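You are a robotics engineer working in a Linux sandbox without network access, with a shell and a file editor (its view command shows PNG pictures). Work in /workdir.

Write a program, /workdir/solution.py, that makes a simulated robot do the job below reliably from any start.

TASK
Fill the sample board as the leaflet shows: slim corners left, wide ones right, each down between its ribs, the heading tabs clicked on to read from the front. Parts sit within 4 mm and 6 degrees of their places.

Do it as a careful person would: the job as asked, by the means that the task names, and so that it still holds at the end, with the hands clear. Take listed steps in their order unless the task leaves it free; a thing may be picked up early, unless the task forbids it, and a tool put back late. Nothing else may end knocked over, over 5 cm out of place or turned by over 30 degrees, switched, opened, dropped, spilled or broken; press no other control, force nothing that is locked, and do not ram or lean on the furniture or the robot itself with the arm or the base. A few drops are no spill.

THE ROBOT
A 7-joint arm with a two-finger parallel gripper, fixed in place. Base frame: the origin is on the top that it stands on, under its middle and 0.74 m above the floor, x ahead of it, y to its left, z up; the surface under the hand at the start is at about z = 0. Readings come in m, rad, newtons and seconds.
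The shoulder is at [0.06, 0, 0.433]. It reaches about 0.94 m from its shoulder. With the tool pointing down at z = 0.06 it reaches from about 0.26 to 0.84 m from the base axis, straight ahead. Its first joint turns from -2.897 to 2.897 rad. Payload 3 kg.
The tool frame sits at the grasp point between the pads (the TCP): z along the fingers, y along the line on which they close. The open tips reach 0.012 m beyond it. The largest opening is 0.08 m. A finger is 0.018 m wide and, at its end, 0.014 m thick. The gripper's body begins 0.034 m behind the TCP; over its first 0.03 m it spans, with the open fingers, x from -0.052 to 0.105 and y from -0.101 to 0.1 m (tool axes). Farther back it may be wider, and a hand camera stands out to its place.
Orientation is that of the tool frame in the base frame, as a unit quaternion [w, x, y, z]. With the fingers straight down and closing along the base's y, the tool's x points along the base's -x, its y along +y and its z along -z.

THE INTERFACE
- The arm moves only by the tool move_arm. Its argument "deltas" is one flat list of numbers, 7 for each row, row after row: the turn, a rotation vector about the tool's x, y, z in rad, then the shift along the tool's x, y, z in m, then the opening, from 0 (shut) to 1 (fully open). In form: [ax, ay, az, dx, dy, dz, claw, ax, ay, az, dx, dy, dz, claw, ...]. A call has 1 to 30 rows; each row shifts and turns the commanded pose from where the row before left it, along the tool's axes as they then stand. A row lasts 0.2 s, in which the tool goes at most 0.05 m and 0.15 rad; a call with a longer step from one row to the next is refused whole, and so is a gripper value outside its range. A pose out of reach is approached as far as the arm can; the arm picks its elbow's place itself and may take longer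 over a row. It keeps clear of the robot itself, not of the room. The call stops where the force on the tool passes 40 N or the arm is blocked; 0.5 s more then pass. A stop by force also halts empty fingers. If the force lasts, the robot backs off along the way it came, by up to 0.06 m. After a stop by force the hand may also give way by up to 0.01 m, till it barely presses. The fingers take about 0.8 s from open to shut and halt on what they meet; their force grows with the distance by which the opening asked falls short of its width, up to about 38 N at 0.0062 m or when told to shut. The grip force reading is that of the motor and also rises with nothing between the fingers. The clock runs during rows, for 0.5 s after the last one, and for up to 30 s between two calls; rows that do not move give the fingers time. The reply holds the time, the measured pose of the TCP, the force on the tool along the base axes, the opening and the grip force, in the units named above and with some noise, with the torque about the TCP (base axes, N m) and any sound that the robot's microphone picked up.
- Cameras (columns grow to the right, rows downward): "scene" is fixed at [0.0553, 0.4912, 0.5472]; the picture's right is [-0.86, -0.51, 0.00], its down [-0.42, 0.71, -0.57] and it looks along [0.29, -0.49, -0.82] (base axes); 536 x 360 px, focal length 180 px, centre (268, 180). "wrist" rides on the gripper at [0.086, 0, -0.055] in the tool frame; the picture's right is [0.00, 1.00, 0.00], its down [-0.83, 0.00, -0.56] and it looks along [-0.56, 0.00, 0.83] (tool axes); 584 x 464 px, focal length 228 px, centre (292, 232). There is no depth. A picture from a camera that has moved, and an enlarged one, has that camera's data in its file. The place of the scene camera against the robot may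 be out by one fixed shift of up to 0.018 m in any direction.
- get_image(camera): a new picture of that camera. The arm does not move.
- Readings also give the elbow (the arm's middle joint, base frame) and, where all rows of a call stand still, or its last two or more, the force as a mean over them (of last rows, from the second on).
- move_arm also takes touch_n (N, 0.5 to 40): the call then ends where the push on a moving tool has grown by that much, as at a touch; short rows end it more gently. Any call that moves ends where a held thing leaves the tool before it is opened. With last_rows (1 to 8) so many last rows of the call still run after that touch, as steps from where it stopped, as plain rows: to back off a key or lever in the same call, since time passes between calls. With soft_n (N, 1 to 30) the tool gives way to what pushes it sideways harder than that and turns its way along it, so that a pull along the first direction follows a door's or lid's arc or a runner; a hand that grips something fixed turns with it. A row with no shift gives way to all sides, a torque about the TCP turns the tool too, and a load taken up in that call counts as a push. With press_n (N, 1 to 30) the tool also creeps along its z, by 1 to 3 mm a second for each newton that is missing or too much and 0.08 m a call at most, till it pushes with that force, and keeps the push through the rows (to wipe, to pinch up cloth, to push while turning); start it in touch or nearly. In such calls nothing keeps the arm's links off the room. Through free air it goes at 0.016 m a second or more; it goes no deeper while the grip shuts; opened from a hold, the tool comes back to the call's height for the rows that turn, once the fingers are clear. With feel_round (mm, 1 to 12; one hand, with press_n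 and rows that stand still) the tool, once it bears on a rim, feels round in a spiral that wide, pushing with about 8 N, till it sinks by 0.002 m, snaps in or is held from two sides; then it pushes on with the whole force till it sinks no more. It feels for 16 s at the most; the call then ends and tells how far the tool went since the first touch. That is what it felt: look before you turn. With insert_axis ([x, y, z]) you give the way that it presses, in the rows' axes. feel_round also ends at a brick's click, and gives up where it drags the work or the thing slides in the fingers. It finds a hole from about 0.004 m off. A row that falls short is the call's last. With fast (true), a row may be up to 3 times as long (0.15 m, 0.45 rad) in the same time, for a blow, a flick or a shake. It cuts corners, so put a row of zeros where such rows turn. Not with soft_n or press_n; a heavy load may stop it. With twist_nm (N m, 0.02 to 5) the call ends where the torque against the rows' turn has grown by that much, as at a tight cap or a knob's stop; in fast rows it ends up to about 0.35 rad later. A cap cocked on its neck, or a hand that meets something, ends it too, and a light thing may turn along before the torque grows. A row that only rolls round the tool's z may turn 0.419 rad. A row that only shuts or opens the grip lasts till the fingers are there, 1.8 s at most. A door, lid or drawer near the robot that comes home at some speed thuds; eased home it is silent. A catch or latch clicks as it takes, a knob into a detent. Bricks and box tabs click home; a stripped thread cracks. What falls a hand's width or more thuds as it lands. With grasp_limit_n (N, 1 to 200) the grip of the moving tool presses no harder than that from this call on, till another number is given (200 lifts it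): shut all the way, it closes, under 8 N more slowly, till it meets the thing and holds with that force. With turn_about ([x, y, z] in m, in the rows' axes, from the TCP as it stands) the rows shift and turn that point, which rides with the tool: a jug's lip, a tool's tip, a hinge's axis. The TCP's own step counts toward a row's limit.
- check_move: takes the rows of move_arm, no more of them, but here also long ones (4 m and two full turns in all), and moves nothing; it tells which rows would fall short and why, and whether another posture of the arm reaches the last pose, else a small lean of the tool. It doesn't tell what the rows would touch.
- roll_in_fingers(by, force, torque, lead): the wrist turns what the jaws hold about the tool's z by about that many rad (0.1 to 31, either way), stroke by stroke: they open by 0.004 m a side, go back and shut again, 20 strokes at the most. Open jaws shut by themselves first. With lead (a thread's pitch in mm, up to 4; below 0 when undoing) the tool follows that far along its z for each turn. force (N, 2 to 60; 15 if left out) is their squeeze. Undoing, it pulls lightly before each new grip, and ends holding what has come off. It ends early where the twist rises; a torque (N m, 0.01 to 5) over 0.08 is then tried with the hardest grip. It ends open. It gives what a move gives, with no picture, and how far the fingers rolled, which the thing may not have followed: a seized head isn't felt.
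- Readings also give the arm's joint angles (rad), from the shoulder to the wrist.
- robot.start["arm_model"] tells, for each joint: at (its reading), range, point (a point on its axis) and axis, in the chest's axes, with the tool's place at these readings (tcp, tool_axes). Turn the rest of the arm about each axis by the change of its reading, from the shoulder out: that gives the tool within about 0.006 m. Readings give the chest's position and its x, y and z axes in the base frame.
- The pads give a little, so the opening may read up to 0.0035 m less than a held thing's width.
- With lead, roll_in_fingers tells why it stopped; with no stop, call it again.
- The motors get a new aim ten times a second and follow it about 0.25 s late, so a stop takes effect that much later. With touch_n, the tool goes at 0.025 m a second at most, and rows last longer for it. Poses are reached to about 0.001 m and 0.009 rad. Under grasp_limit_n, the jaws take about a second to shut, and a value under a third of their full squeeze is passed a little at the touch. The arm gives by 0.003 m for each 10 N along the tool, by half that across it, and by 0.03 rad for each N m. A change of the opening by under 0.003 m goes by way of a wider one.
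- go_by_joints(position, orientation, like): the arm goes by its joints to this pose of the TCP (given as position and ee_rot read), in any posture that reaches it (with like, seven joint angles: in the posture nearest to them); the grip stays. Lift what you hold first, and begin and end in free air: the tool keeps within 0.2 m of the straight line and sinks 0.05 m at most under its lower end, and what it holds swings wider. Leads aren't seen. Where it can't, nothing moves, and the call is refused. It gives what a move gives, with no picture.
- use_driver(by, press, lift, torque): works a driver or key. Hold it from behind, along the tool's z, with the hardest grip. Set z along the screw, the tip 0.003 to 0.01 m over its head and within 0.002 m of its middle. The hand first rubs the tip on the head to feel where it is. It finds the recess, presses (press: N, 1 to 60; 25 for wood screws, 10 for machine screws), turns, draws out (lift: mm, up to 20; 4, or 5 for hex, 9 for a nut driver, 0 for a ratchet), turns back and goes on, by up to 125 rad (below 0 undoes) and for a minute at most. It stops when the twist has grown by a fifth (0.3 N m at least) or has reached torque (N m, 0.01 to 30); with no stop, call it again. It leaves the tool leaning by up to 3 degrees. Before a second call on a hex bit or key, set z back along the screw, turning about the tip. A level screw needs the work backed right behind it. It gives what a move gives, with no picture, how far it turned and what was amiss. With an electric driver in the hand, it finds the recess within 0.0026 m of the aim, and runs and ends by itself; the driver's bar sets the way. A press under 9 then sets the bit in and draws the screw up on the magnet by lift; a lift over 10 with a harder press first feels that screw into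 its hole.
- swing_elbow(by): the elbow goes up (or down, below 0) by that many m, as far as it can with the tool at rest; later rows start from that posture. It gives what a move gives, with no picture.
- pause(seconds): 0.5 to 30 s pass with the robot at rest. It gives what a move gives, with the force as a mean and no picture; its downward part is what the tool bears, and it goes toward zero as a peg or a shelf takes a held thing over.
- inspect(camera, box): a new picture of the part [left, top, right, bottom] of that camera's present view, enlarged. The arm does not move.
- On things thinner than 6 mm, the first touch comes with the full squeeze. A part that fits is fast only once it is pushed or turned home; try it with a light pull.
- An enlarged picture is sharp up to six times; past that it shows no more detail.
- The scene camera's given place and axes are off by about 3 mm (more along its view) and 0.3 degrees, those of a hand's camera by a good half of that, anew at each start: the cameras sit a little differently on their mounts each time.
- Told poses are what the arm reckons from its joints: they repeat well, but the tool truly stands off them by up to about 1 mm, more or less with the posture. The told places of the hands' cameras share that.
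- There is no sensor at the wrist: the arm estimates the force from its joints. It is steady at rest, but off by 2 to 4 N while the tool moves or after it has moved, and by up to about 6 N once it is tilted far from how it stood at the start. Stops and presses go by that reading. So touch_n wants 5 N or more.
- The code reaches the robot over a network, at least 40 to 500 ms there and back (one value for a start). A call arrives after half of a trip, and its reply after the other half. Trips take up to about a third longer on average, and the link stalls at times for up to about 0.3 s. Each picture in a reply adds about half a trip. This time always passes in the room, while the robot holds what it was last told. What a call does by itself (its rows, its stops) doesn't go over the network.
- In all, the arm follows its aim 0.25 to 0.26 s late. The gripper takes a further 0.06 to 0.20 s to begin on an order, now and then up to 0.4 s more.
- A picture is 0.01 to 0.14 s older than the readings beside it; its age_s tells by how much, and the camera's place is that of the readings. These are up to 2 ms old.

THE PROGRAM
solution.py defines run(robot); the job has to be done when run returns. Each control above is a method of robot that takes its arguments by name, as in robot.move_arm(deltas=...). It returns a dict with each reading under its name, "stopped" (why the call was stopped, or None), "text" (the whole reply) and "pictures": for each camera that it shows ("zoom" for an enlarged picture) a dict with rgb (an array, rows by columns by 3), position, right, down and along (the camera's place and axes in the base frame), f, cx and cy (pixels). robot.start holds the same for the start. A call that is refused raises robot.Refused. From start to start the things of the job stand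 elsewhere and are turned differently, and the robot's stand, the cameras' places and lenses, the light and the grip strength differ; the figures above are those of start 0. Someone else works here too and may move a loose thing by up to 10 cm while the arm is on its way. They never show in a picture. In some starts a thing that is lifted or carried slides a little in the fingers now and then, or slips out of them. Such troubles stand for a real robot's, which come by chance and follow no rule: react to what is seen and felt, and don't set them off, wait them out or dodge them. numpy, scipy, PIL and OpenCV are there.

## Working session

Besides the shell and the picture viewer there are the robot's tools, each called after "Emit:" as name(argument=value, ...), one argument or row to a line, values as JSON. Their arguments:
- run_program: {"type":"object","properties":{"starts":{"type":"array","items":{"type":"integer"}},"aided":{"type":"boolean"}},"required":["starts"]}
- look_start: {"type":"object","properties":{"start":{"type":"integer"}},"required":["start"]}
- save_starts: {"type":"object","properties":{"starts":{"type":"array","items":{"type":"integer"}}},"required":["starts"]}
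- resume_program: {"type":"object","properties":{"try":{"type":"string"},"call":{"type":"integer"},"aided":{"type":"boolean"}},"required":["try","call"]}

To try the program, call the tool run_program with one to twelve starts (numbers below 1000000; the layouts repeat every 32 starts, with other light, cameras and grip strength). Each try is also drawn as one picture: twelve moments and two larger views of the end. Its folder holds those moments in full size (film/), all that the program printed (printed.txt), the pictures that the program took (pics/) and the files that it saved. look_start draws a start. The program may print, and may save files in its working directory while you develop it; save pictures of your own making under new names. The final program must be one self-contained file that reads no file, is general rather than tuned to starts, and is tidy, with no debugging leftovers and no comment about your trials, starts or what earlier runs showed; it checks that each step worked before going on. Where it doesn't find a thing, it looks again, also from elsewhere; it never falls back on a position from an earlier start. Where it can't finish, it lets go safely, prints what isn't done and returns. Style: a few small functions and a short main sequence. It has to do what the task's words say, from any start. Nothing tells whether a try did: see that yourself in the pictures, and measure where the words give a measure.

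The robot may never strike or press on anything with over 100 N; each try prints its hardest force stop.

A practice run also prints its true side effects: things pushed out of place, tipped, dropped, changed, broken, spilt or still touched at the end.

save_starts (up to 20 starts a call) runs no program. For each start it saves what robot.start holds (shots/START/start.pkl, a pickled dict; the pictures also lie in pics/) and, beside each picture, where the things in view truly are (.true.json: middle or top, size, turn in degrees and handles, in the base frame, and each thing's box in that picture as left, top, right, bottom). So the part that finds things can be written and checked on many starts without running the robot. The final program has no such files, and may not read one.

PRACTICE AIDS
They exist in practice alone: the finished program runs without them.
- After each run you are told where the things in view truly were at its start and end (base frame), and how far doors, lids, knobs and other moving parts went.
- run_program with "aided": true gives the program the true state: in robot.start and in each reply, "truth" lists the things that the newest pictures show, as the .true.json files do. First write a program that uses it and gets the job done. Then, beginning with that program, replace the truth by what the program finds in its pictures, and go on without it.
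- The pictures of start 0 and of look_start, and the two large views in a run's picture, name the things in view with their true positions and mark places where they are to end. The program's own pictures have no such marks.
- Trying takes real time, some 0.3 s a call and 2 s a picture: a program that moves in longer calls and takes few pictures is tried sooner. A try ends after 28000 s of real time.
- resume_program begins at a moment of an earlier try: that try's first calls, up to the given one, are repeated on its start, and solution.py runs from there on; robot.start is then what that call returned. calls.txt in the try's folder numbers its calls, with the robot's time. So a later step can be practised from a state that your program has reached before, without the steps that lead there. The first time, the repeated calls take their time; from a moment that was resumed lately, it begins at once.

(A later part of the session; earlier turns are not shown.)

```bash
cd /workdir && cat build.sh && cat p1_model.py && cat p2_see.py
```

```text
#!/bin/bash
cd /workdir
if [ "$1" = final ]; then cat p[0-9]_*.py > solution.py; else cat p[0-9]_*.py dbg.py $1 > solution.py; fi
python -c "import ast;ast.parse(open('solution.py').read())" && wc -l solution.py
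"""Fills the corner sample board. The hand camera finds the board, the room and the pieces;
each piece is then picked, checked in the hand, put in its place and checked again."""
from copy import copy
from dataclasses import dataclass
from functools import cache
from itertools import islice, product

import cv2
import numpy as np
from scipy.optimize import least_squares, linear_sum_assignment
from scipy.spatial.transform import Rotation

# Lengths are in m. A pose is (x, y, z, yaw, pitch, roll). The board's frame has x to the back and y to the left.
FELT_HALF, FELT_Z, RIM, RIB = np.array([0.1525, 0.162]), 0.014, 0.006, 0.005
COLUMNS = (("slim", 0.012, 0.108, "green"), ("medium", 0.017, 0.0, "blue"), ("wide", 0.022, -0.108, "orange"))
ROWS = (("red", -0.0894), ("brown", -0.0387), ("gold", 0.012), ("white", 0.0627), ("black", 0.1134))
LEG, TAB_LENGTH, TAB_WIDTH, TAB_HEIGHT, PEG_ROW = 0.066, 0.068, 0.020, 0.013, 0.1402
LETTERING = {"SLIM": (0.041, 0.013), "MEDIUM": (0.051, 0.010), "WIDE": (0.047, 0.0135)}
LEAFLET_HEIGHT, LEAFLET_DEPTH = 0.265, 0.193

# Where the hand looks from, in the board's frame.
BOARD_VIEWS = ((0.05, 0, 0.28, 0, 0.45, 0), (0.03, 0, 0.24, -1.0, 0.4, 0), (0.02, -0.08, 0.11, -0.8, 0.25, 0),
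               (0.02, 0.08, 0.11, 0.8, 0.25, 0), (0, 0, 0.24, 1.5, 0.4, 0))
TABLE_VIEWS = ((-0.02, 0.28, 0.26, 0, 0.5, 0), (0.17, 0.28, 0.28, 0, 0.25, 0),
               (0.17, -0.28, 0.28, 0, 0.25, 0), (0, -0.28, 0.26, 0, 0.5, 0))

SHOULDER = np.array([0.06, 0.0, 0.433])
UPPER_ARM, FOREARM, ELBOW_OFFSET, WRIST_OFFSET, HAND_LENGTH = 0.316, 0.384, 0.0825, 0.088, 0.207
JOINT_RANGE = np.array([(-2.8, 2.8), (-1.7, 1.7), (-2.8, 2.8), (0.4, 2.92), (-2.8, 2.8), (-0.5, 3.0), (-3.61, 2.04)])
FLIP = np.diag([-1.0, 1.0, -1.0, 1.0])  # from the hand's frame (z up the fingers, camera at -x) to the tool's
PLATE = ((-0.15, 0.146), (-0.13, 0.217), (0.07, 0.10))
HAND = (((-0.022, 0.022), (-0.104, 0.104), (0.034, 0.105)),   # body
        ((-0.112, 0.055), (-0.018, 0.018), (0.045, 0.085)),   # camera and bracket
        ((-0.045, 0.045), (-0.045, 0.045), (0.105, 0.290)),   # flange
        ((-0.070, 0.0), (-0.070, 0.0), (0.110, 0.155)))       # handle

TAB_COLOURS = [column[3] for column in COLUMNS]

# Each colour is a line from sheen to shade: log red/green, log blue/green, log brightness against the ground.
SHADES = {"table": ((0.15, -0.29, 0.3), (0.15, -0.29, -0.9)),
          "felt": ((-0.12, 0.01, 0.3), (-0.14, 0.0, -0.8)),
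          "black": ((-0.03, 0.02, -0.2), (-0.03, 0.01, -1.8)),
          "white": ((0.0, -0.02, 0.9), (0.0, -0.02, 0.1)),
          "gold": ((0.03, -0.5, 0.5), (0.25, -1.2, -0.5)),
          "brown": ((0.14, -0.06, -0.1), (0.38, -0.3, -1.0)),
          "red": ((0.43, 0.0, 0.1), (1.2, -0.1, -0.8)),
          "green": ((-0.3, -0.15, 0.0), (-0.9, -0.4, -0.8)),
          "blue": ((-0.25, 0.3, 0.0), (-0.7, 0.7, -0.8)),
          "orange": ((0.38, -0.33, 0.2), (0.7, -1.0, -0.7))}


@dataclass(eq=False)
class Piece:
    """A corner (origin at its outer apex, legs along x and y) or a tab (origin in its middle, x along its text)."""
    name: str
    colour: str
    width: float
    outline: np.ndarray  # a row for each side, anticlockwise: start x, start y, height, whether it is painted
    slot: np.ndarray     # its place in the board's frame
    text: str = ""
    goal: np.ndarray = None
    pose: np.ndarray = None
    seated: bool = False  # it was felt to go home and is seen there


def slab(half_x, half_y, height):
    return np.array([(u * half_x, v * half_y, height, 1) for u, v in ((-1, -1), (1, -1), (1, 1), (-1, 1))])


def list_pieces():
    """The pieces in the leaflet's order; a column is filled from the front, which leaves room for the fingers."""
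    corners, tabs = [], []
    block = slab(TAB_LENGTH / 2, TAB_WIDTH / 2, TAB_HEIGHT)
    for size, w, y, tab_colour in COLUMNS:
        vee = np.array([(0, 0, 0.0166, 1), (LEG, 0, 0.015, 0), (LEG, w, 0.015, 1),
                        (w, w, 0.015, 1), (w, LEG, 0.015, 0), (0, LEG, 0.0166, 1)])
        corners += [Piece(f"{size} {colour} corner", colour, w, vee, at(x, y, FELT_Z, 0.75 * np.pi)) for colour, x in ROWS]
        tabs.append(Piece(f"{size} tab", tab_colour, TAB_WIDTH, block, at(PEG_ROW, y, FELT_Z, -np.pi / 2), size.upper()))
    return corners + tabs


# ---------------------------------------------------------------- geometry

def at(x=0.0, y=0.0, z=0.0, yaw=0.0, pitch=0.0, roll=0.0):
    return np.array([x, y, z, yaw, pitch, roll], float)


def frame(pose):
    """The 4 x 4 matrix of a pose, or of each of many."""
    pose = np.asarray(pose, float)
    matrix = np.zeros(pose.shape[:-1] + (4, 4))
    matrix[..., :3, :3] = Rotation.from_euler("ZYX", pose[..., 3:]).as_matrix()
    matrix[..., :3, 3], matrix[..., 3, 3] = pose[..., :3], 1
    return matrix


def carry(matrix, points):
    return points @ np.swapaxes(matrix[..., :3, :3], -1, -2) + matrix[..., None, :3, 3]


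def local(pose, points):
    return carry(np.linalg.inv(frame(pose)), points)


def pose_of(matrix):
    return np.r_[matrix[:3, 3], Rotation.from_matrix(matrix[:3, :3]).as_euler("ZYX")]


def compose(outer, inner):
    """A pose that is given in the frame of another, in the base frame."""
    return pose_of(frame(outer) @ frame(inner))


def wrap(angle):
    return (angle + np.pi) % (2 * np.pi) - np.pi


def dot(a, b):
    return (a * b).sum(-1, keepdims=True)


def angle(a, b, axis):
    """The turn about an axis from one direction to another."""
    return np.arctan2(dot(np.cross(a, b), axis), dot(a, b))


def bearing(point):
    return np.arctan2(point[1] - SHOULDER[1], point[0] - SHOULDER[0])


def up(pose, height):
    return pose + at(z=height)


def top_of(piece, pose):
    return carry(frame(pose), piece.outline[:, :3])


def apart(piece, pose, other):
    """How far a piece moves sideways, at the most, from one pose to another."""
    return np.linalg.norm((top_of(piece, pose) - top_of(piece, other))[:, :2], axis=1).max()


def lattice(box, step):
    """Points that fill a box, which is given by its range along each axis."""
    axes = [np.linspace(low, high, int(np.ceil((high - low) / step)) + 1) for low, high in box]
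    return np.stack(np.meshgrid(*axes, indexing="ij"), -1).reshape(-1, len(box))


def fingers(opening):
    """Boxes round the tips and the shanks of both fingers."""
    gap = opening / 2
    return [box for s in (1, -1) for box in (
        ((-0.009, 0.009), sorted((s * gap, s * (gap + 0.014))), (-0.012, 0.007)),
        ((-0.011, 0.011), sorted((s * (gap + 0.003), s * (gap + 0.028))), (0.012, 0.04)))]


# ---------------------------------------------------------------- seeing

FLAT, FREE = at(0.001, 0.001, 0, 0.02), at(0.001, 0.001, 0.001, 0.02, 0.025, 0.025)  # the steps of a fit


def tints(rgb):
    log = np.log(cv2.GaussianBlur(np.float32(rgb), (0, 0), 0.7) + 6)
    return np.dstack([log[..., 0] - log[..., 1], log[..., 2] - log[..., 1], log.mean(-1)])


def shade_gaps(tint, brightness_weight):
    """For each colour, how unlike it each pixel is."""
    weight = np.float32([1, 1, brightness_weight])
    gaps = []
    for start, end in np.float32(list(SHADES.values())) * weight:
        offset, line = tint * weight - start, end - start
        share = np.clip(offset @ line / (line @ line + 1e-9), 0, 1)
        gaps.append(np.square(offset - share[..., None] * line).sum(-1))
    return np.array(gaps)


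def fill_patches(mask, trim):
    """A mask with its holes and bites filled in, and without specks and lines less than trim pixels across."""
    cv2.drawContours(mask, cv2.findContours(mask, cv2.RETR_EXTERNAL, cv2.CHAIN_APPROX_SIMPLE)[0], -1, 1, cv2.FILLED)
    mask = cv2.morphologyEx(mask, cv2.MORPH_OPEN, cv2.getStructuringElement(cv2.MORPH_ELLIPSE, (trim, trim)))
    for patch in cv2.findContours(mask, cv2.RETR_EXTERNAL, cv2.CHAIN_APPROX_SIMPLE)[0]:
        if cv2.contourArea(patch) > 0.55 * cv2.contourArea(cv2.convexHull(patch)):
            cv2.fillConvexPoly(mask, cv2.convexHull(patch), 1)
    return mask


class View:
    """A picture of the hand camera, sorted into colours, with what the hand hides left out."""

    def __init__(self, picture, hand, opening, grey, mount):
        self.told = np.eye(4)
        self.told[:3] = np.transpose([picture[key] for key in ("right", "down", "along", "position")])
        self.focal, self.centre = picture["f"], np.array([picture["cx"], picture["cy"]]) - 0.5
        self.remount(mount)
        self.tint = tints(picture["rgb"]) - grey
        self.clear = np.ones(self.tint.shape[:2], np.float32)
        for box in fingers(opening) + [((-0.022, 0.022), (-0.104, 0.104), (0.036, 0.06))]:
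            self.hide(carry(hand, lattice(box, 1)))
        ground = self.clear * (shade_gaps(self.tint, 0).argmin(0) < 2)
        light, weight = (cv2.GaussianBlur(image, (0, 0), 20) for image in (ground * self.tint[..., 2], ground))
        self.tint[..., 2] -= light / (weight + 1e-6)
        gaps = shade_gaps(self.tint, 0.2)
        self.label, self.label_but_tabs = gaps.argmin(0), gaps[:-len(TAB_COLOURS)].argmin(0)

    def remount(self, mount):
        """Corrects the camera's told place by a shift and a turn in its own axes."""
        error = np.eye(4)
        error[:3, :3], error[:3, 3] = Rotation.from_rotvec(mount[3:]).as_matrix(), mount[:3]
        self.camera = self.told @ error
        self.eye = self.camera[:3, 3]

    def pixels(self, points):
        seen = (points - self.eye) @ self.camera[:3, :3]
        return self.centre + self.focal * seen[..., :2] / np.maximum(seen[..., 2:], 0.01)

    def on_plane(self, pixels, z):
        rays = np.c_[(pixels - self.centre) / self.focal, np.ones(len(pixels))] @ self.camera[:3, :3].T
        return self.eye + rays * (z - self.eye[2]) / rays[:, 2:]

    def hide(self, points):
        hull = cv2.convexHull(np.int32(self.pixels(points).round()))
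        cv2.fillConvexPoly(self.clear, hull, 0)
        cv2.polylines(self.clear, [hull], True, 0, 5)

    def without(self, corners):
        """The same view with these corners left out."""
        view = copy(self)
        view.clear = self.clear.copy()
        for corner in corners:
            leg = lattice(((0, LEG), (0, corner.width), (0, 0.017)), 1)
            view.hide(carry(frame(corner.pose), leg))
            view.hide(carry(frame(corner.pose), leg[:, [1, 0, 2]]))
        return view

    def paint(self, colour):
        mask = np.uint8((self.label if colour in TAB_COLOURS else self.label_but_tabs) == list(SHADES).index(colour))
        if colour in ("black", "blue", "green"):  # the wood's tint bleeds a pixel deep into these
            mask = cv2.dilate(mask, cv2.getStructuringElement(cv2.MORPH_CROSS, (3, 3)))
        if colour in TAB_COLOURS:
            mask = fill_patches(mask, int(0.003 * self.focal / self.eye[2]) * 2 + 1)
        return cv2.GaussianBlur(np.float32(mask), (0, 0), 0.8)

    def steepness(self, points):
        """How well points are seen, from 1 (from straight above) down to 0 (from the side)."""
        return 1 / (1 + 16 * (np.square(self.eye - points)[..., :2].sum(-1) / np.square(self.eye[2] - points[..., 2])) ** 2)

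    def read(self, image, points):
        """The values of an image at points (rows by columns by 3) of the room; 0 outside the picture."""
        return cv2.remap(image, np.float32(self.pixels(points)), None, cv2.INTER_LINEAR)


def floor_grid(pose, half, step):
    """A square of level points round a pose, in rows along its x and columns along its y."""
    points = carry(frame(pose), lattice(((-half, half), (-half, half), (0, 0)), step))
    side = round(len(points) ** 0.5)
    return points.reshape(side, side, 3)


def largest_patch(mask, trim):
    """The largest connected part of a mask that is at least trim cells across."""
    mask = cv2.morphologyEx(np.uint8(mask), cv2.MORPH_OPEN, np.ones((trim, trim), np.uint8))
    count, labels, stats, _ = cv2.connectedComponentsWithStats(mask)
    return labels == (1 + stats[1:, cv2.CC_STAT_AREA].argmax() if count > 1 else -1)


def spot_board(view):
    """The rough pose of the board, or None unless all its felt is in view."""
    grid = floor_grid(at(*view.eye[:2], FELT_Z), 0.6, 0.003)
    felt = grid[largest_patch(view.read(view.paint("felt") * view.clear, grid) > 0.5, 5)]
    if len(felt) < 4:
        return None
    centre, size, degrees = cv2.minAreaRect(np.float32(felt[:, :2]))
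    if np.abs(np.sort(size) - 2 * FELT_HALF).max() > 0.02:
        return None
    yaw = np.radians(degrees) + (size[0] > size[1]) * np.pi / 2
    return at(*centre, yaw=wrap(yaw + np.pi * (np.cos(yaw - bearing(centre)) < 0)))


def follow_board(view, board):
    """The rough pose of a board that was seen before, though pieces now cut its felt up."""
    felt = Piece("board", "felt", 0, slab(*FELT_HALF, 0), board)
    pose, _ = refit(felt, view, up(board, FELT_Z), at(0.1, 0.1, 0, 0.3), at(0.002, 0.002, 0, 0.01))
    return up(pose, -FELT_Z)


def felt_border(view):
    """The places in the picture, finer than a pixel, where felt or grey turns into wood."""
    warmth = view.tint[..., 0] - view.tint[..., 1] - 0.17
    clear = cv2.erode(view.clear, np.ones((21, 21)))
    found = []
    for du, dv in ((1, 0), (0, 1)):
        here, there = warmth[:-1, :-1], np.roll(warmth, (-dv, -du), (0, 1))[:-1, :-1]
        v, u = np.nonzero((here * there < 0) & (clear[:-1, :-1] > 0))
        share = here[v, u] / (here[v, u] - there[v, u])
        found.append(np.c_[u + share * du, v + share * dv])
    return np.concatenate(found)


def calibrate(views, board):
    """Fits the camera's mount and the board's pose to the felt's border. Also gives the misfit, in pixels."""
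    def misfit(x, view, pixels):
        view.remount(x[:6])
        points = view.on_plane(pixels, FELT_Z)
        outside = (np.abs(local(at(x[6], x[7], yaw=x[8]), points)[:, :2]) - FELT_HALF).max(1)
        return outside * view.focal / np.linalg.norm(points - view.eye, axis=1) - 100 * x[9]

    def misfits(x, edges):
        return np.concatenate([misfit(x, view, pixels) for view, pixels in edges] + [x[:6] / 0.01])

    x = np.r_[np.zeros(6), board[[0, 1, 3]], 0]
    borders = [(view, felt_border(view)) for view in views]
    for reach in (12, 4, 1.5):
        edges = [(view, pixels[np.abs(misfit(x, view, pixels)) < reach]) for view, pixels in borders]
        x = least_squares(misfits, x, args=(edges,), loss="cauchy", f_scale=reach / 5, x_scale=0.001).x
    return x[:6], at(x[6], x[7], yaw=x[8]), np.median(np.abs(misfits(x, edges)))


class Room:
    """The table between its walls and the leaflet on it, as a map of heights."""
    CELL, HALF = 0.001, 0.9

    def __init__(self, views, board):
        self.board = board
        grid = floor_grid(board, 0.8, 0.004)
        wood = np.max([view.read(view.paint("table") * view.clear, grid) for view in views], 0) > 0.6
        wood |= (np.abs(local(board, grid)[..., :2]) < FELT_HALF + 2 * RIM).all(-1)
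        wood = largest_patch(wood, 3)
        table = grid[wood]
        self.axes = min((at(yaw=board[3] + turn) for turn in np.arange(-0.3, 0.3, 0.005)),
                        key=lambda axes: np.ptp(local(axes, table)[:, 1]))
        x, y, _ = local(self.axes, table).T
        self.back, self.right, self.left = x.max(), y.min(), y.max()
        x, y, _ = np.moveaxis(local(self.axes, grid), -1, 0)
        behind = (local(board, grid)[..., 0] > 0) & (x < self.back) & (y > self.right) & (y < self.left)
        leaflet = largest_patch(behind & ~wood, 9)
        self.foot, self.sides = x[leaflet].min(), (y[leaflet].min(), y[leaflet].max())
        self.wedge = carry(frame(self.axes), np.array([(self.foot + u, v, z) for v in self.sides for u, z in (
            (0, 0), (LEAFLET_DEPTH, 0), (LEAFLET_DEPTH, LEAFLET_HEIGHT))]))
        self.bare = self.draw_heights()

    def draw_heights(self):
        grid = floor_grid(at(), self.HALF, self.CELL)
        x, y, _ = np.moveaxis(local(self.axes, grid), -1, 0)
        gap = 0.007
        heights = np.clip((x + gap - self.foot) / LEAFLET_DEPTH * LEAFLET_HEIGHT, 0, LEAFLET_HEIGHT + gap)
        heights *= (y > self.sides[0] - gap) & (y < self.sides[1] + gap)
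        heights[(x > self.back - gap) | (y < self.right + gap) | (y > self.left - gap)] = 2
        heights[(np.abs(local(self.board, grid)[..., :2]) < FELT_HALF + RIM + 0.005).all(-1)] = FELT_Z
        return np.float32(heights)

    def blank(self, view):
        """Leaves the walls, the leaflet and the robot's plate out of a view."""
        pixels = np.argwhere(np.ones_like(view.clear))[:, ::-1]
        view.clear *= (self.under(view.on_plane(pixels, 0)) < 0.02).reshape(view.clear.shape)
        view.hide(self.wedge)
        view.hide(lattice(PLATE, 1))

    def cells(self, points):
        last = len(self.bare) - 1
        return np.int32(np.clip((points[..., :2] + self.HALF) / self.CELL + 0.5, 0, last))

    def under(self, points, heights=None):
        cells = self.cells(points)
        return (self.bare if heights is None else heights)[cells[..., 0], cells[..., 1]]


def likeness(piece, matrices, sights, reach):
    """For each placing of a piece, from 0 to 1: how well its paint fills its outline and ends there."""
    start, end = piece.outline[:, :2], np.roll(piece.outline[:, :2], -1, 0)
    lengths = np.linalg.norm(end - start, axis=1)
    counts = np.int32(np.ceil(lengths / 0.009))
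    side, share = np.repeat(np.arange(len(counts)), counts), np.concatenate([(np.arange(n) + 0.5) / n for n in counts])
    along, (height, painted) = (end - start)[side], piece.outline[side, 2:].T
    tops = carry(matrices, np.c_[start[side] + share[:, None] * along, height])
    normals = np.c_[along[:, 1], -along[:, 0], 0 * side] / lengths[side, None] @ np.swapaxes(matrices[:, :3, :3], 1, 2)
    total, weight, best_seen = 0, 1e-9, 0
    for view, paint in sights:
        slant = (view.eye - tops) / (view.eye - tops)[..., 2:]
        facing = (slant * normals).sum(-1)
        flank = (facing > 0) * painted
        edges = tops - (flank * height)[..., None] * matrices[:, None, :3, 2]
        seen = view.read(view.clear, edges - reach * normals) * view.read(view.clear, edges + reach * normals)
        # A flank that is seen at a grazing angle mirrors the ground, so its foot is a poor witness.
        trust = seen * np.where(flank * (facing < 0.5), 0.3, 1) * view.steepness(tops)
        contrast = sum(view.read(paint, edges - k * reach * normals) - view.read(paint, edges + k * reach * normals)
                       for k in (0.5, 1)) / 2
        filled = (seen * view.read(paint, tops - 0.006 * normals)).sum(1) / (seen.sum(1) + 1e-9)
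        total, weight = total + (trust * contrast).sum(1) * filled, weight + trust.sum(1)
        best_seen = np.maximum(best_seen, seen.mean(1))
    return total / weight * np.minimum(best_seen / 0.6, 1)


def fit(piece, sights, start, steps, place=frame):
    """Climbs from a start to the pose whose placing best explains the pictures; gives it with its likeness."""
    moves = np.array([move for move in product(*[(0, -step, step) if step else (0,) for step in steps])
                      if np.count_nonzero(move) <= 3])
    for scale in (4, 4, 2, 2, 2, 1, 1, 1, 0.5, 0.5, 0.25, 0.25):
        trials = start + scale * moves
        start = trials[likeness(piece, place(trials), sights, max(0.0015 * scale, 0.002)).argmax()]
    return start, likeness(piece, place(start[None]), sights, 0.003)[0]


def fit_resting(piece, sights, start):
    """Fits a piece as lying flat on the table or the board, unless it fits clearly better as propped up."""
    flat, flat_score = fit(piece, sights, start, up(FLAT, 0.001 * (start[2] > 0)))
    free, free_score = fit(piece, sights, flat, FREE)
    raised = np.abs(top_of(piece, free) - top_of(piece, flat))[:, 2].max() > 0.006
    return free if raised and free_score > flat_score + 0.08 else flat


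def read_tab(tab, pose, views):
    """Turns a tab's pose the way its lettering runs; also tells how well that could be read."""
    word = cv2.putText(np.zeros((120, 800), np.uint8), tab.text, (20, 100), cv2.FONT_HERSHEY_SIMPLEX, 3, 255, 12)
    x, y, w, h = cv2.boundingRect(word)
    size = [round(length / 0.0005) for length in LETTERING[tab.text]]
    word = cv2.GaussianBlur(cv2.resize(np.float32(word[y:y + h, x:x + w]), size, interpolation=cv2.INTER_AREA), (0, 0), 1.2)
    face = floor_grid(compose(pose, at(z=TAB_HEIGHT, yaw=-np.pi / 2)), 0.03, 0.0005)[41:-41]
    match = np.zeros(2)
    for view in views:
        patch = view.read(view.tint, face)[..., 2]
        match += view.read(view.clear, face).mean() * np.array(
            [cv2.matchTemplate(np.float32(turned), word, cv2.TM_CCOEFF_NORMED).max() for turned in (patch, patch[::-1, ::-1])])
    return compose(pose, at(yaw=np.pi * match.argmax())), match.max()


def likely_poses(piece, sights, room, heights):
    """Rough poses, best first and each in another spot, at which a piece of this colour may lie."""
    grid = floor_grid(room.board, 0.7, 0.005)
    grid[..., 2] = room.under(grid, heights)
    votes = sum(view.steepness(grid) * view.read((paint - 0.4) * view.clear, grid + (0, 0, 0.015)) for view, paint in sights)
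    seeds = grid[(votes > 0.01) & (room.under(grid) < 0.02)]
    poses = np.array([at(*seed, yaw) for seed in seeds for yaw in np.arange(0, 2 * np.pi, 0.2)]).reshape(-1, 6)
    if len(poses):
        poses[:, :3] = carry(frame(poses), np.array([(-0.008, -0.008, 0)]) * (not piece.text))[:, 0]
        scores = np.concatenate([likeness(piece, frame(some), sights, 0.007) for some in np.array_split(poses, len(poses) // 5000 + 1)])
        while scores.max() > 0.15:
            best = poses[scores.argmax()]
            scores[np.linalg.norm(poses[:, :2] - best[:2], axis=1) < 0.03] = 0
            yield best


def is_seen_home(piece, views):
    pose, score = fit(piece, [(view, view.paint(piece.colour)) for view in views], piece.goal, FLAT)
    return score > 0.3 and apart(piece, pose, piece.goal) < 0.004


def search(loose, seated, views, room):
    """Finds loose pieces of one colour anywhere on the table or the board."""
    colour, poses = loose[0].colour, []
    sights = [(view, view.paint(colour)) for view in views]
    rest = [(view.without([piece for piece in seated if piece.colour == colour]), paint) for view, paint in sights]
    for rough in islice(likely_poses(loose[len(loose) // 2], rest, room, height_map(room, seated)), len(loose) + 2):
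        near = [sight for sight in sights if sight[0].read(sight[0].clear, top_of(loose[0], rough)[None]).any()]
        poses.append([fit_resting(piece, near, rough) for piece in loose])
    if poses:
        scores = np.array([likeness(piece, frame(spots), rest, 0.003) for piece, spots in zip(loose, np.swapaxes(poses, 0, 1))])
        for number, spot in zip(*linear_sum_assignment(-scores)):
            piece, pose = loose[number], poses[spot][number]
            if scores[number, spot] > 0.35:
                piece.pose = read_tab(piece, pose, views)[0] if piece.text else pose


def find_pieces(pieces, views, room):
    """Finds the loose pieces; the pose of one that isn't seen is None. One with nothing under it lies flat."""
    seated, loose = [piece for piece in pieces if piece.seated], [piece for piece in pieces if not piece.seated]
    for piece in pieces:
        piece.pose = piece.goal if piece.seated else None
    for colour in dict.fromkeys(piece.colour for piece in loose):
        search([piece for piece in loose if piece.colour == colour], seated, views, room)
    for piece in loose:
        if piece.pose is not None and piece.pose[2] != 0:
            props = room.under(carry(frame(piece.pose), rim_points(piece)), height_map(room, pieces, piece))
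            if not ((props > 0.01) & (props < 0.06)).any():
                sights = [(view, view.paint(piece.colour)) for view in views]
                piece.pose, _ = fit(piece, sights, piece.pose * (1, 1, 0, 1, 0, 0), FLAT)


def refit(piece, view, start, spread, steps, place=frame):
    """Fits a piece in one view, beginning anywhere within spread of start."""
    sights = [(view, view.paint(piece.colour))]
    scale = np.where(steps, steps, 1)
    trials = start + scale * lattice([(-r, r) for r in spread / scale], 5)
    return fit(piece, sights, trials[likeness(piece, place(trials), sights, 0.006).argmax()], steps, place)
```

```bash
cd /workdir && cat p3_plan.py
```

```text
# ---------------------------------------------------------------- planning

@dataclass(eq=False)
class Grasp:
    pose: np.ndarray  # of the hand in the piece's frame, before the fingers shut
    held: np.ndarray  # the same, once they have drawn the piece into line
    width: float
    opening: float
    lengthwise: bool  # only such a grasp leaves room to put the piece in its place


@cache
def list_grasps(piece):
    """The ways to hold a piece, best first: by its length, across it, and for tight spots askew or off centre."""
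    w, quarter = piece.width, np.pi / 2
    if piece.text:
        lengthwise = [(0, 0, yaw) for yaw in (quarter, -quarter)]
        across = [(x, 0, yaw) for x in (0, 0.022, -0.022) for yaw in (0, np.pi)]
    else:
        lengthwise = [spot for v, turn in ((w / 2, 0), (w / 2, np.pi), (0.004, 0))
                      for spot in ((LEG / 2, v, turn - quarter), (v, LEG / 2, turn + np.pi))]
        across = [spot for u, turn in product((w + 0.014, w + 0.024, 0.057), (np.pi, 0))
                  for spot in ((u, w / 2, turn), (w / 2, u, turn + quarter))]
    kinds = [(lengthwise, TAB_LENGTH if piece.text else LEG, 0, 0)]
    kinds += [(across, w, skew, shift) for shift in (0, 0.016, -0.016) for skew in (0, 0.25, -0.25, 0.5, -0.5, 0.7, -0.7)]
    grasps = []
    for spots, width, skew, shift in kinds:
        opening = min(width / np.cos(skew) + 0.018 * abs(np.tan(skew)) + 2 * abs(shift) + 0.013, 0.08)
        tips = RIB + 0.001 if spots is lengthwise and not piece.text else 0.003
        for pitch, (x, y, yaw) in product((0, 0.3, 0.55, -0.25, 0.7, 0.8), spots):
            ahead, height = 0.006 * np.sin(pitch), tips + tip_drop(pitch)
            grasps.append(Grasp(compose(at(x, y, 0, yaw + skew), at(ahead, shift, height, 0, pitch)),
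                                compose(at(x, y, 0, yaw), at(ahead, 0, height, 0, pitch)), width, opening, spots is lengthwise))
    return grasps


def tip_drop(pitch):
    """How far the lowest edge of a fingertip lies under the grasp point."""
    return 0.012 * np.cos(pitch) + 0.009 * abs(np.sin(pitch))


def hover(pose, piece_pose):
    """A hand's pose, raised till the piece clears the others."""
    return up(pose, max(0.042 - piece_pose[2], 0.025))


def radius(pose):
    return np.hypot(*(pose[:2] - SHOULDER[:2]))


def outward(pose, distance):
    return pose + distance * at(np.cos(bearing(pose)), np.sin(bearing(pose)))


def twist(pose):
    """The hand's turn against the arm, 0 in the middle of the last joint's range."""
    return wrap(pose[3] - bearing(pose) - np.pi / 4)


@np.errstate(invalid="ignore")
def solve_arm(poses):
    """For each pose and each of many angles of the last joint: all joint angles, and balls round elbow and wrist."""
    x, y, z, tcp = np.moveaxis(frame(poses)[:, None, :3], -1, 0)
    q7 = np.arange(*JOINT_RANGE[6], 0.025)[:, None] + np.zeros_like(tcp[..., :1])
    out = np.cos(q7) * x + np.sin(q7) * y
    wrist, axis6 = tcp + HAND_LENGTH * z - WRIST_OFFSET * out, np.cross(z, out)
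    span = np.sqrt(dot(wrist - SHOULDER, wrist - SHOULDER))
    line, upper, fore = (wrist - SHOULDER) / span, np.hypot(UPPER_ARM, ELBOW_OFFSET), np.hypot(FOREARM, ELBOW_OFFSET)
    spread = np.arccos((fore ** 2 + span ** 2 - upper ** 2) / (2 * fore * span)) + np.arctan(ELBOW_OFFSET / FOREARM)
    q6 = np.arctan2(dot(line, out), -dot(line, z)) - np.arccos(np.cos(spread) / np.hypot(dot(line, out), dot(line, z)))
    axis5 = np.sin(q6) * out - np.cos(q6) * z
    axis4 = np.cross(line, axis5) / np.sin(spread)
    elbow = wrist - FOREARM * axis5 + ELBOW_OFFSET * np.cross(axis4, axis5)
    axis3 = (UPPER_ARM * (elbow - SHOULDER) - ELBOW_OFFSET * np.cross(axis4, elbow - SHOULDER)) / upper ** 2
    axis1 = np.array([0.0, 0.0, 1.0])
    axis2 = np.cross(axis1, axis3) * np.sign(dot(axis3[..., :2], line[..., :2]))
    axis2 /= np.sqrt(dot(axis2, axis2))
    joints = np.concatenate([angle((0, 1, 0), axis2, axis1), angle(axis1, axis3, axis2), angle(axis2, axis4, axis3),
                             angle(axis3, axis5, axis4), angle(axis4, axis6, axis5), q6, q7], -1)
    return joints, np.stack([elbow - 0.06 * axis4, elbow + 0.06 * axis4, wrist, wrist + 0.075 * axis6], -2)


def postures(room, poses):
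    """The least twisted joint angles for each pose that keep the arm off the walls; None if there are none."""
    joints, balls = solve_arm(poses)
    fits = ((joints >= JOINT_RANGE[:, 0]) & (joints <= JOINT_RANGE[:, 1])).all(-1) & (np.abs(joints[..., 4]) < 1.7)
    if room:
        skin = balls[fits][:, :, None] + 0.085 * carry(frame(room.axes), np.array([(1, 0, -0.6), (0, 1, -0.6), (0, -1, -0.6)]))
        fits[fits] = (skin[..., 2] > room.under(skin)).all((1, 2))
    strain = np.where(fits, joints[..., 2] ** 2 + 0.3 * joints[..., 4] ** 2, np.inf)
    return joints[np.arange(len(joints)), strain.argmin(1)] if fits.any(1).all() else None


def in_the_open(room, pose):
    """The nearest pose that is well clear of the robot's base, the walls and the leaflet."""
    pose = outward(pose, max(0.35 - radius(pose), 0))
    if room:
        x, y, _ = local(room.axes, pose[None, :3])[0]
        pose[:2] = compose(room.axes, at(min(x, room.foot - 0.1), np.clip(y, room.right + 0.16, room.left - 0.16)))[:2]
    return pose


def route(room, start, end):
    """A way that leads out into the open, swings round the robot's base there, and leads in again."""
    first, last = in_the_open(room, start), in_the_open(room, end)
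    ends = np.array([(bearing(p), p[2], np.clip(twist(q) + bearing(q) - bearing(p), -2.7, 2.7), *p[4:])
                     for p, q in ((first, start), (last, end))])
    count = int(max(*np.abs(ends[1] - ends[0]) / (0.45, 0.3, 0.8, 0.5, 0.5), abs(radius(last) - radius(first)) / 0.09)) + 2
    return [in_the_open(room, at(SHOULDER[0] + radius(chord) * np.cos(a), radius(chord) * np.sin(a), z, a + turn + np.pi / 4, *lean))
            for chord, (a, z, turn, *lean) in zip(np.linspace(first, last, count), np.linspace(*ends, count))] + [end]


def refine(poses, step, turn):
    """The same way in steps of at most this length and turn."""
    way = [poses[0]]
    for pose in poses[1:]:
        change = pose - way[-1]
        change[3] = wrap(change[3])
        count = int(max(np.linalg.norm(change[:3]) / step, np.linalg.norm(change[3:]) / turn)) + 1
        way += list(way[-1] + np.outer(np.arange(1, count + 1) / count, change))
    return np.array(way)


def rim_points(piece):
    """Points along the lower and the upper edge of a piece."""
    ring = np.linspace(piece.outline[:, :2], np.roll(piece.outline[:, :2], -1, 0), 9).reshape(-1, 2)
    return np.r_[np.c_[ring, np.full(len(ring), 0.002)], np.c_[ring, np.full(len(ring), 0.017)]]


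def height_map(room, pieces, without=None):
    heights = room.bare.copy()
    for piece in sorted((p for p in pieces if p.pose is not None and p is not without), key=lambda p: p.pose[2]):
        corners = top_of(piece, piece.pose)
        cells, top = room.cells(corners)[:, ::-1].copy(), corners[:, 2].max() + 0.002
        cv2.fillPoly(heights, [cells], top)
        cv2.polylines(heights, [cells], True, top, 4)
    return heights


@cache
def hand_points(opening):
    return np.concatenate([lattice(box, 0.02) for box in HAND] + [lattice(box, 0.006) for box in fingers(opening)])


def is_free(room, heights, points):
    """Whether points lie above the heights and clear of the robot's plate and foot."""
    low, high = np.transpose(PLATE)
    in_plate = ((points > low - 0.005) & (points < high + 0.005)).all(-1)
    in_foot = (np.linalg.norm(points[..., :2] - SHOULDER[:2], axis=-1) < 0.1) & (points[..., 2] > low[2])
    return not (in_plate | in_foot | (points[..., 2] < room.under(points, heights))).any()


def is_clear(room, heights, poses, opening, load=np.zeros((0, 3))):
    """Whether the arm, the hand and a load (points in the hand's frame) can go along these poses."""
    points = np.r_[hand_points(opening), load]
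    if not is_free(room, heights, carry(frame(poses[-1]), points)):
        return False
    way = refine(poses, 0.02, 0.2)
    joints = postures(room, way) if is_free(room, heights, carry(frame(way), points)) else None
    return joints is not None and np.abs(np.diff(joints[:, 3:], axis=0)).max() < 0.7


def behind(piece, back):
    return compose(piece.goal, at(-back * 0.5 ** 0.5, -back * 0.5 ** 0.5, RIB))


def is_slidable(piece):
    """Whether the rib behind its slot is broad enough to lay it on."""
    return not piece.text and piece.colour != ROWS[-1][0]


def can_be_pushed_home(piece):
    """Whether a piece lies level at its place or, for a corner, on the rib straight behind it."""
    x, y, z = local(piece.goal, piece.pose[None, :3])[0]
    in_line = is_slidable(piece) and -0.066 < x + y < 0 and abs(x - y) < 0.01 and abs(wrap(piece.pose[3] - piece.goal[3])) < 0.15
    return z < 0.012 and (in_line or apart(piece, piece.pose, piece.goal) < 0.007)


class Planner:
    """Finds the next move for one piece."""

    def __init__(self, room, pieces, piece, start, barred):
        self.room, self.piece, self.start, self.barred, self.rim = room, piece, start, barred, rim_points(piece)
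        self.heights, self.others = height_map(room, pieces), height_map(room, pieces, piece)
        self.can_take = cache(self.can_take)

    def is_barred(self, hand):
        return any(np.abs(frame(hand) - frame(other))[:3].dot((0.1, 0.1, 0.1, 1)).max() < 0.012 for other in self.barred)

    def way(self, start, pose, grip):
        hand = compose(pose, grip)
        return route(self.room, start, hover(hand, pose)) + [hand]

    def can_take(self, grasp):
        way = self.way(self.start, self.piece.pose, grasp.pose)
        load = local(grasp.held, self.rim if self.piece.pose[2] == 0 else self.rim[:0])
        return (is_clear(self.room, self.heights, way, grasp.opening) and not self.is_barred(way[-1])
                and is_clear(self.room, self.others, way[-3:], grasp.width, load))

    def can_hold(self, grasp, pose):
        way = self.way(self.start, pose, grasp.held)
        return (is_clear(self.room, self.others, way[-3:], grasp.opening, local(grasp.held, self.rim))
                and not self.is_barred(way[-1]))

    def can_bring(self, grasp, target):
        lifted = hover(compose(self.piece.pose, grasp.pose), self.piece.pose)
        return self.can_take(grasp) and self.can_hold(grasp, target) and is_clear(
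            self.room, self.others, [lifted] + self.way(lifted, target, grasp.held), grasp.width, local(grasp.held, self.rim))

    def free_spots(self):
        """Poses on the bare table with room all round the piece, in easy reach, the nearest first."""
        spots = lattice(((0.1, 0.6), (-0.6, 0.6), (0, 0), (self.piece.goal[3],) * 2, (0, 0), (0, 0)), 0.025)
        gaps = np.linalg.norm(spots[:, :2] - self.piece.pose[:2], axis=1)
        room_needed = (self.rim[:, None] + lattice(((-0.012, 0.012), (-0.012, 0.012), (0, 0)), 0.012)).reshape(-1, 3)
        for spot in spots[np.argsort(gaps)][np.sort(gaps) > 0.04]:
            if 0.28 < radius(spot) < 0.52 and is_free(self.room, self.others, carry(frame(spot), room_needed)):
                yield spot

    def endings(self):
        """The grasps with which a piece may be laid in its place, and then those for the rib behind it."""
        piece = self.piece
        targets = [piece.goal] + [behind(piece, back) for back in (0.012, 0.02, 0.027, 0.034, 0.041) if is_slidable(piece)]
        return [(grasp, target) for target in targets for grasp in list_grasps(piece) if grasp.lengthwise]

    def lift(self):
        """A grasp and a target: the piece's place, else the rib behind it, else a spot to take it from anew."""
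        piece, grasps, endings = self.piece, list_grasps(self.piece), self.endings()
        for grasp, target in endings:
            if piece.pose[2] == 0 and self.can_bring(grasp, target):  # only on the table is its height sure
                return grasp, target
        firsts = list(islice(filter(self.can_take, grasps), 4))
        seconds = list(islice((grasp for grasp, target in endings if firsts and self.can_hold(grasp, target)), 3))
        for spot in self.free_spots():
            if any(self.can_hold(second, spot) for second in seconds) or (firsts and not seconds and piece.pose[2] > 0):
                for first in firsts:
                    if self.can_bring(first, spot):
                        return first, spot
        return None

    def stroke(self, target, sides):
        """Where a fingertip on the piece's top begins and ends to wipe it to a target; side 0 is with the fingers shut."""
        piece = self.piece
        spots = [(x, 0, TAB_HEIGHT) for x in (0, 0.024, -0.024)] if piece.text else [(0.01, 0.01, 0.017)]
        turns = sorted(np.arange(-np.pi, np.pi, np.pi / 24), key=abs)
        for side, spot, pitch, turn in product(sides, spots, (0.3, 0.55, 0, 0.45, 0.8), turns):
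            edge, opening = at(-0.009 * np.sign(pitch), 0.052 * side, 0.012), 0.08 * abs(side)
            tip = compose(at(*spot, turn - piece.slot[3], pitch), edge)
            first, last = compose(piece.pose * (1, 1, 1, 1, 0, 0), tip), compose(target, tip)
            if (is_clear(self.room, self.others, [last, first], opening) and not self.is_barred(first) and is_clear(
                    self.room, self.others, route(self.room, self.start, up(first, 0.03)), opening)):
                return first, last, opening
        return None

    def drag(self):
        """A stroke that draws a piece on the table towards the open, if it could be put in its place from there."""
        pose = self.piece.pose
        if pose[2] == 0 and any(self.can_hold(*ending) for ending in self.endings()):
            x, y = (in_the_open(self.room, pose) - pose)[:2]
            for heading in np.arctan2(y, x) + np.array([0, 0.4, -0.4, 0.8, -0.8]):
                target = pose + 0.08 * at(np.cos(heading), np.sin(heading))
                if is_free(self.room, self.others, carry(frame(np.linspace(pose, target, 9)), self.rim)):
                    return self.stroke(target, (0, 1, -1))
        return None
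```

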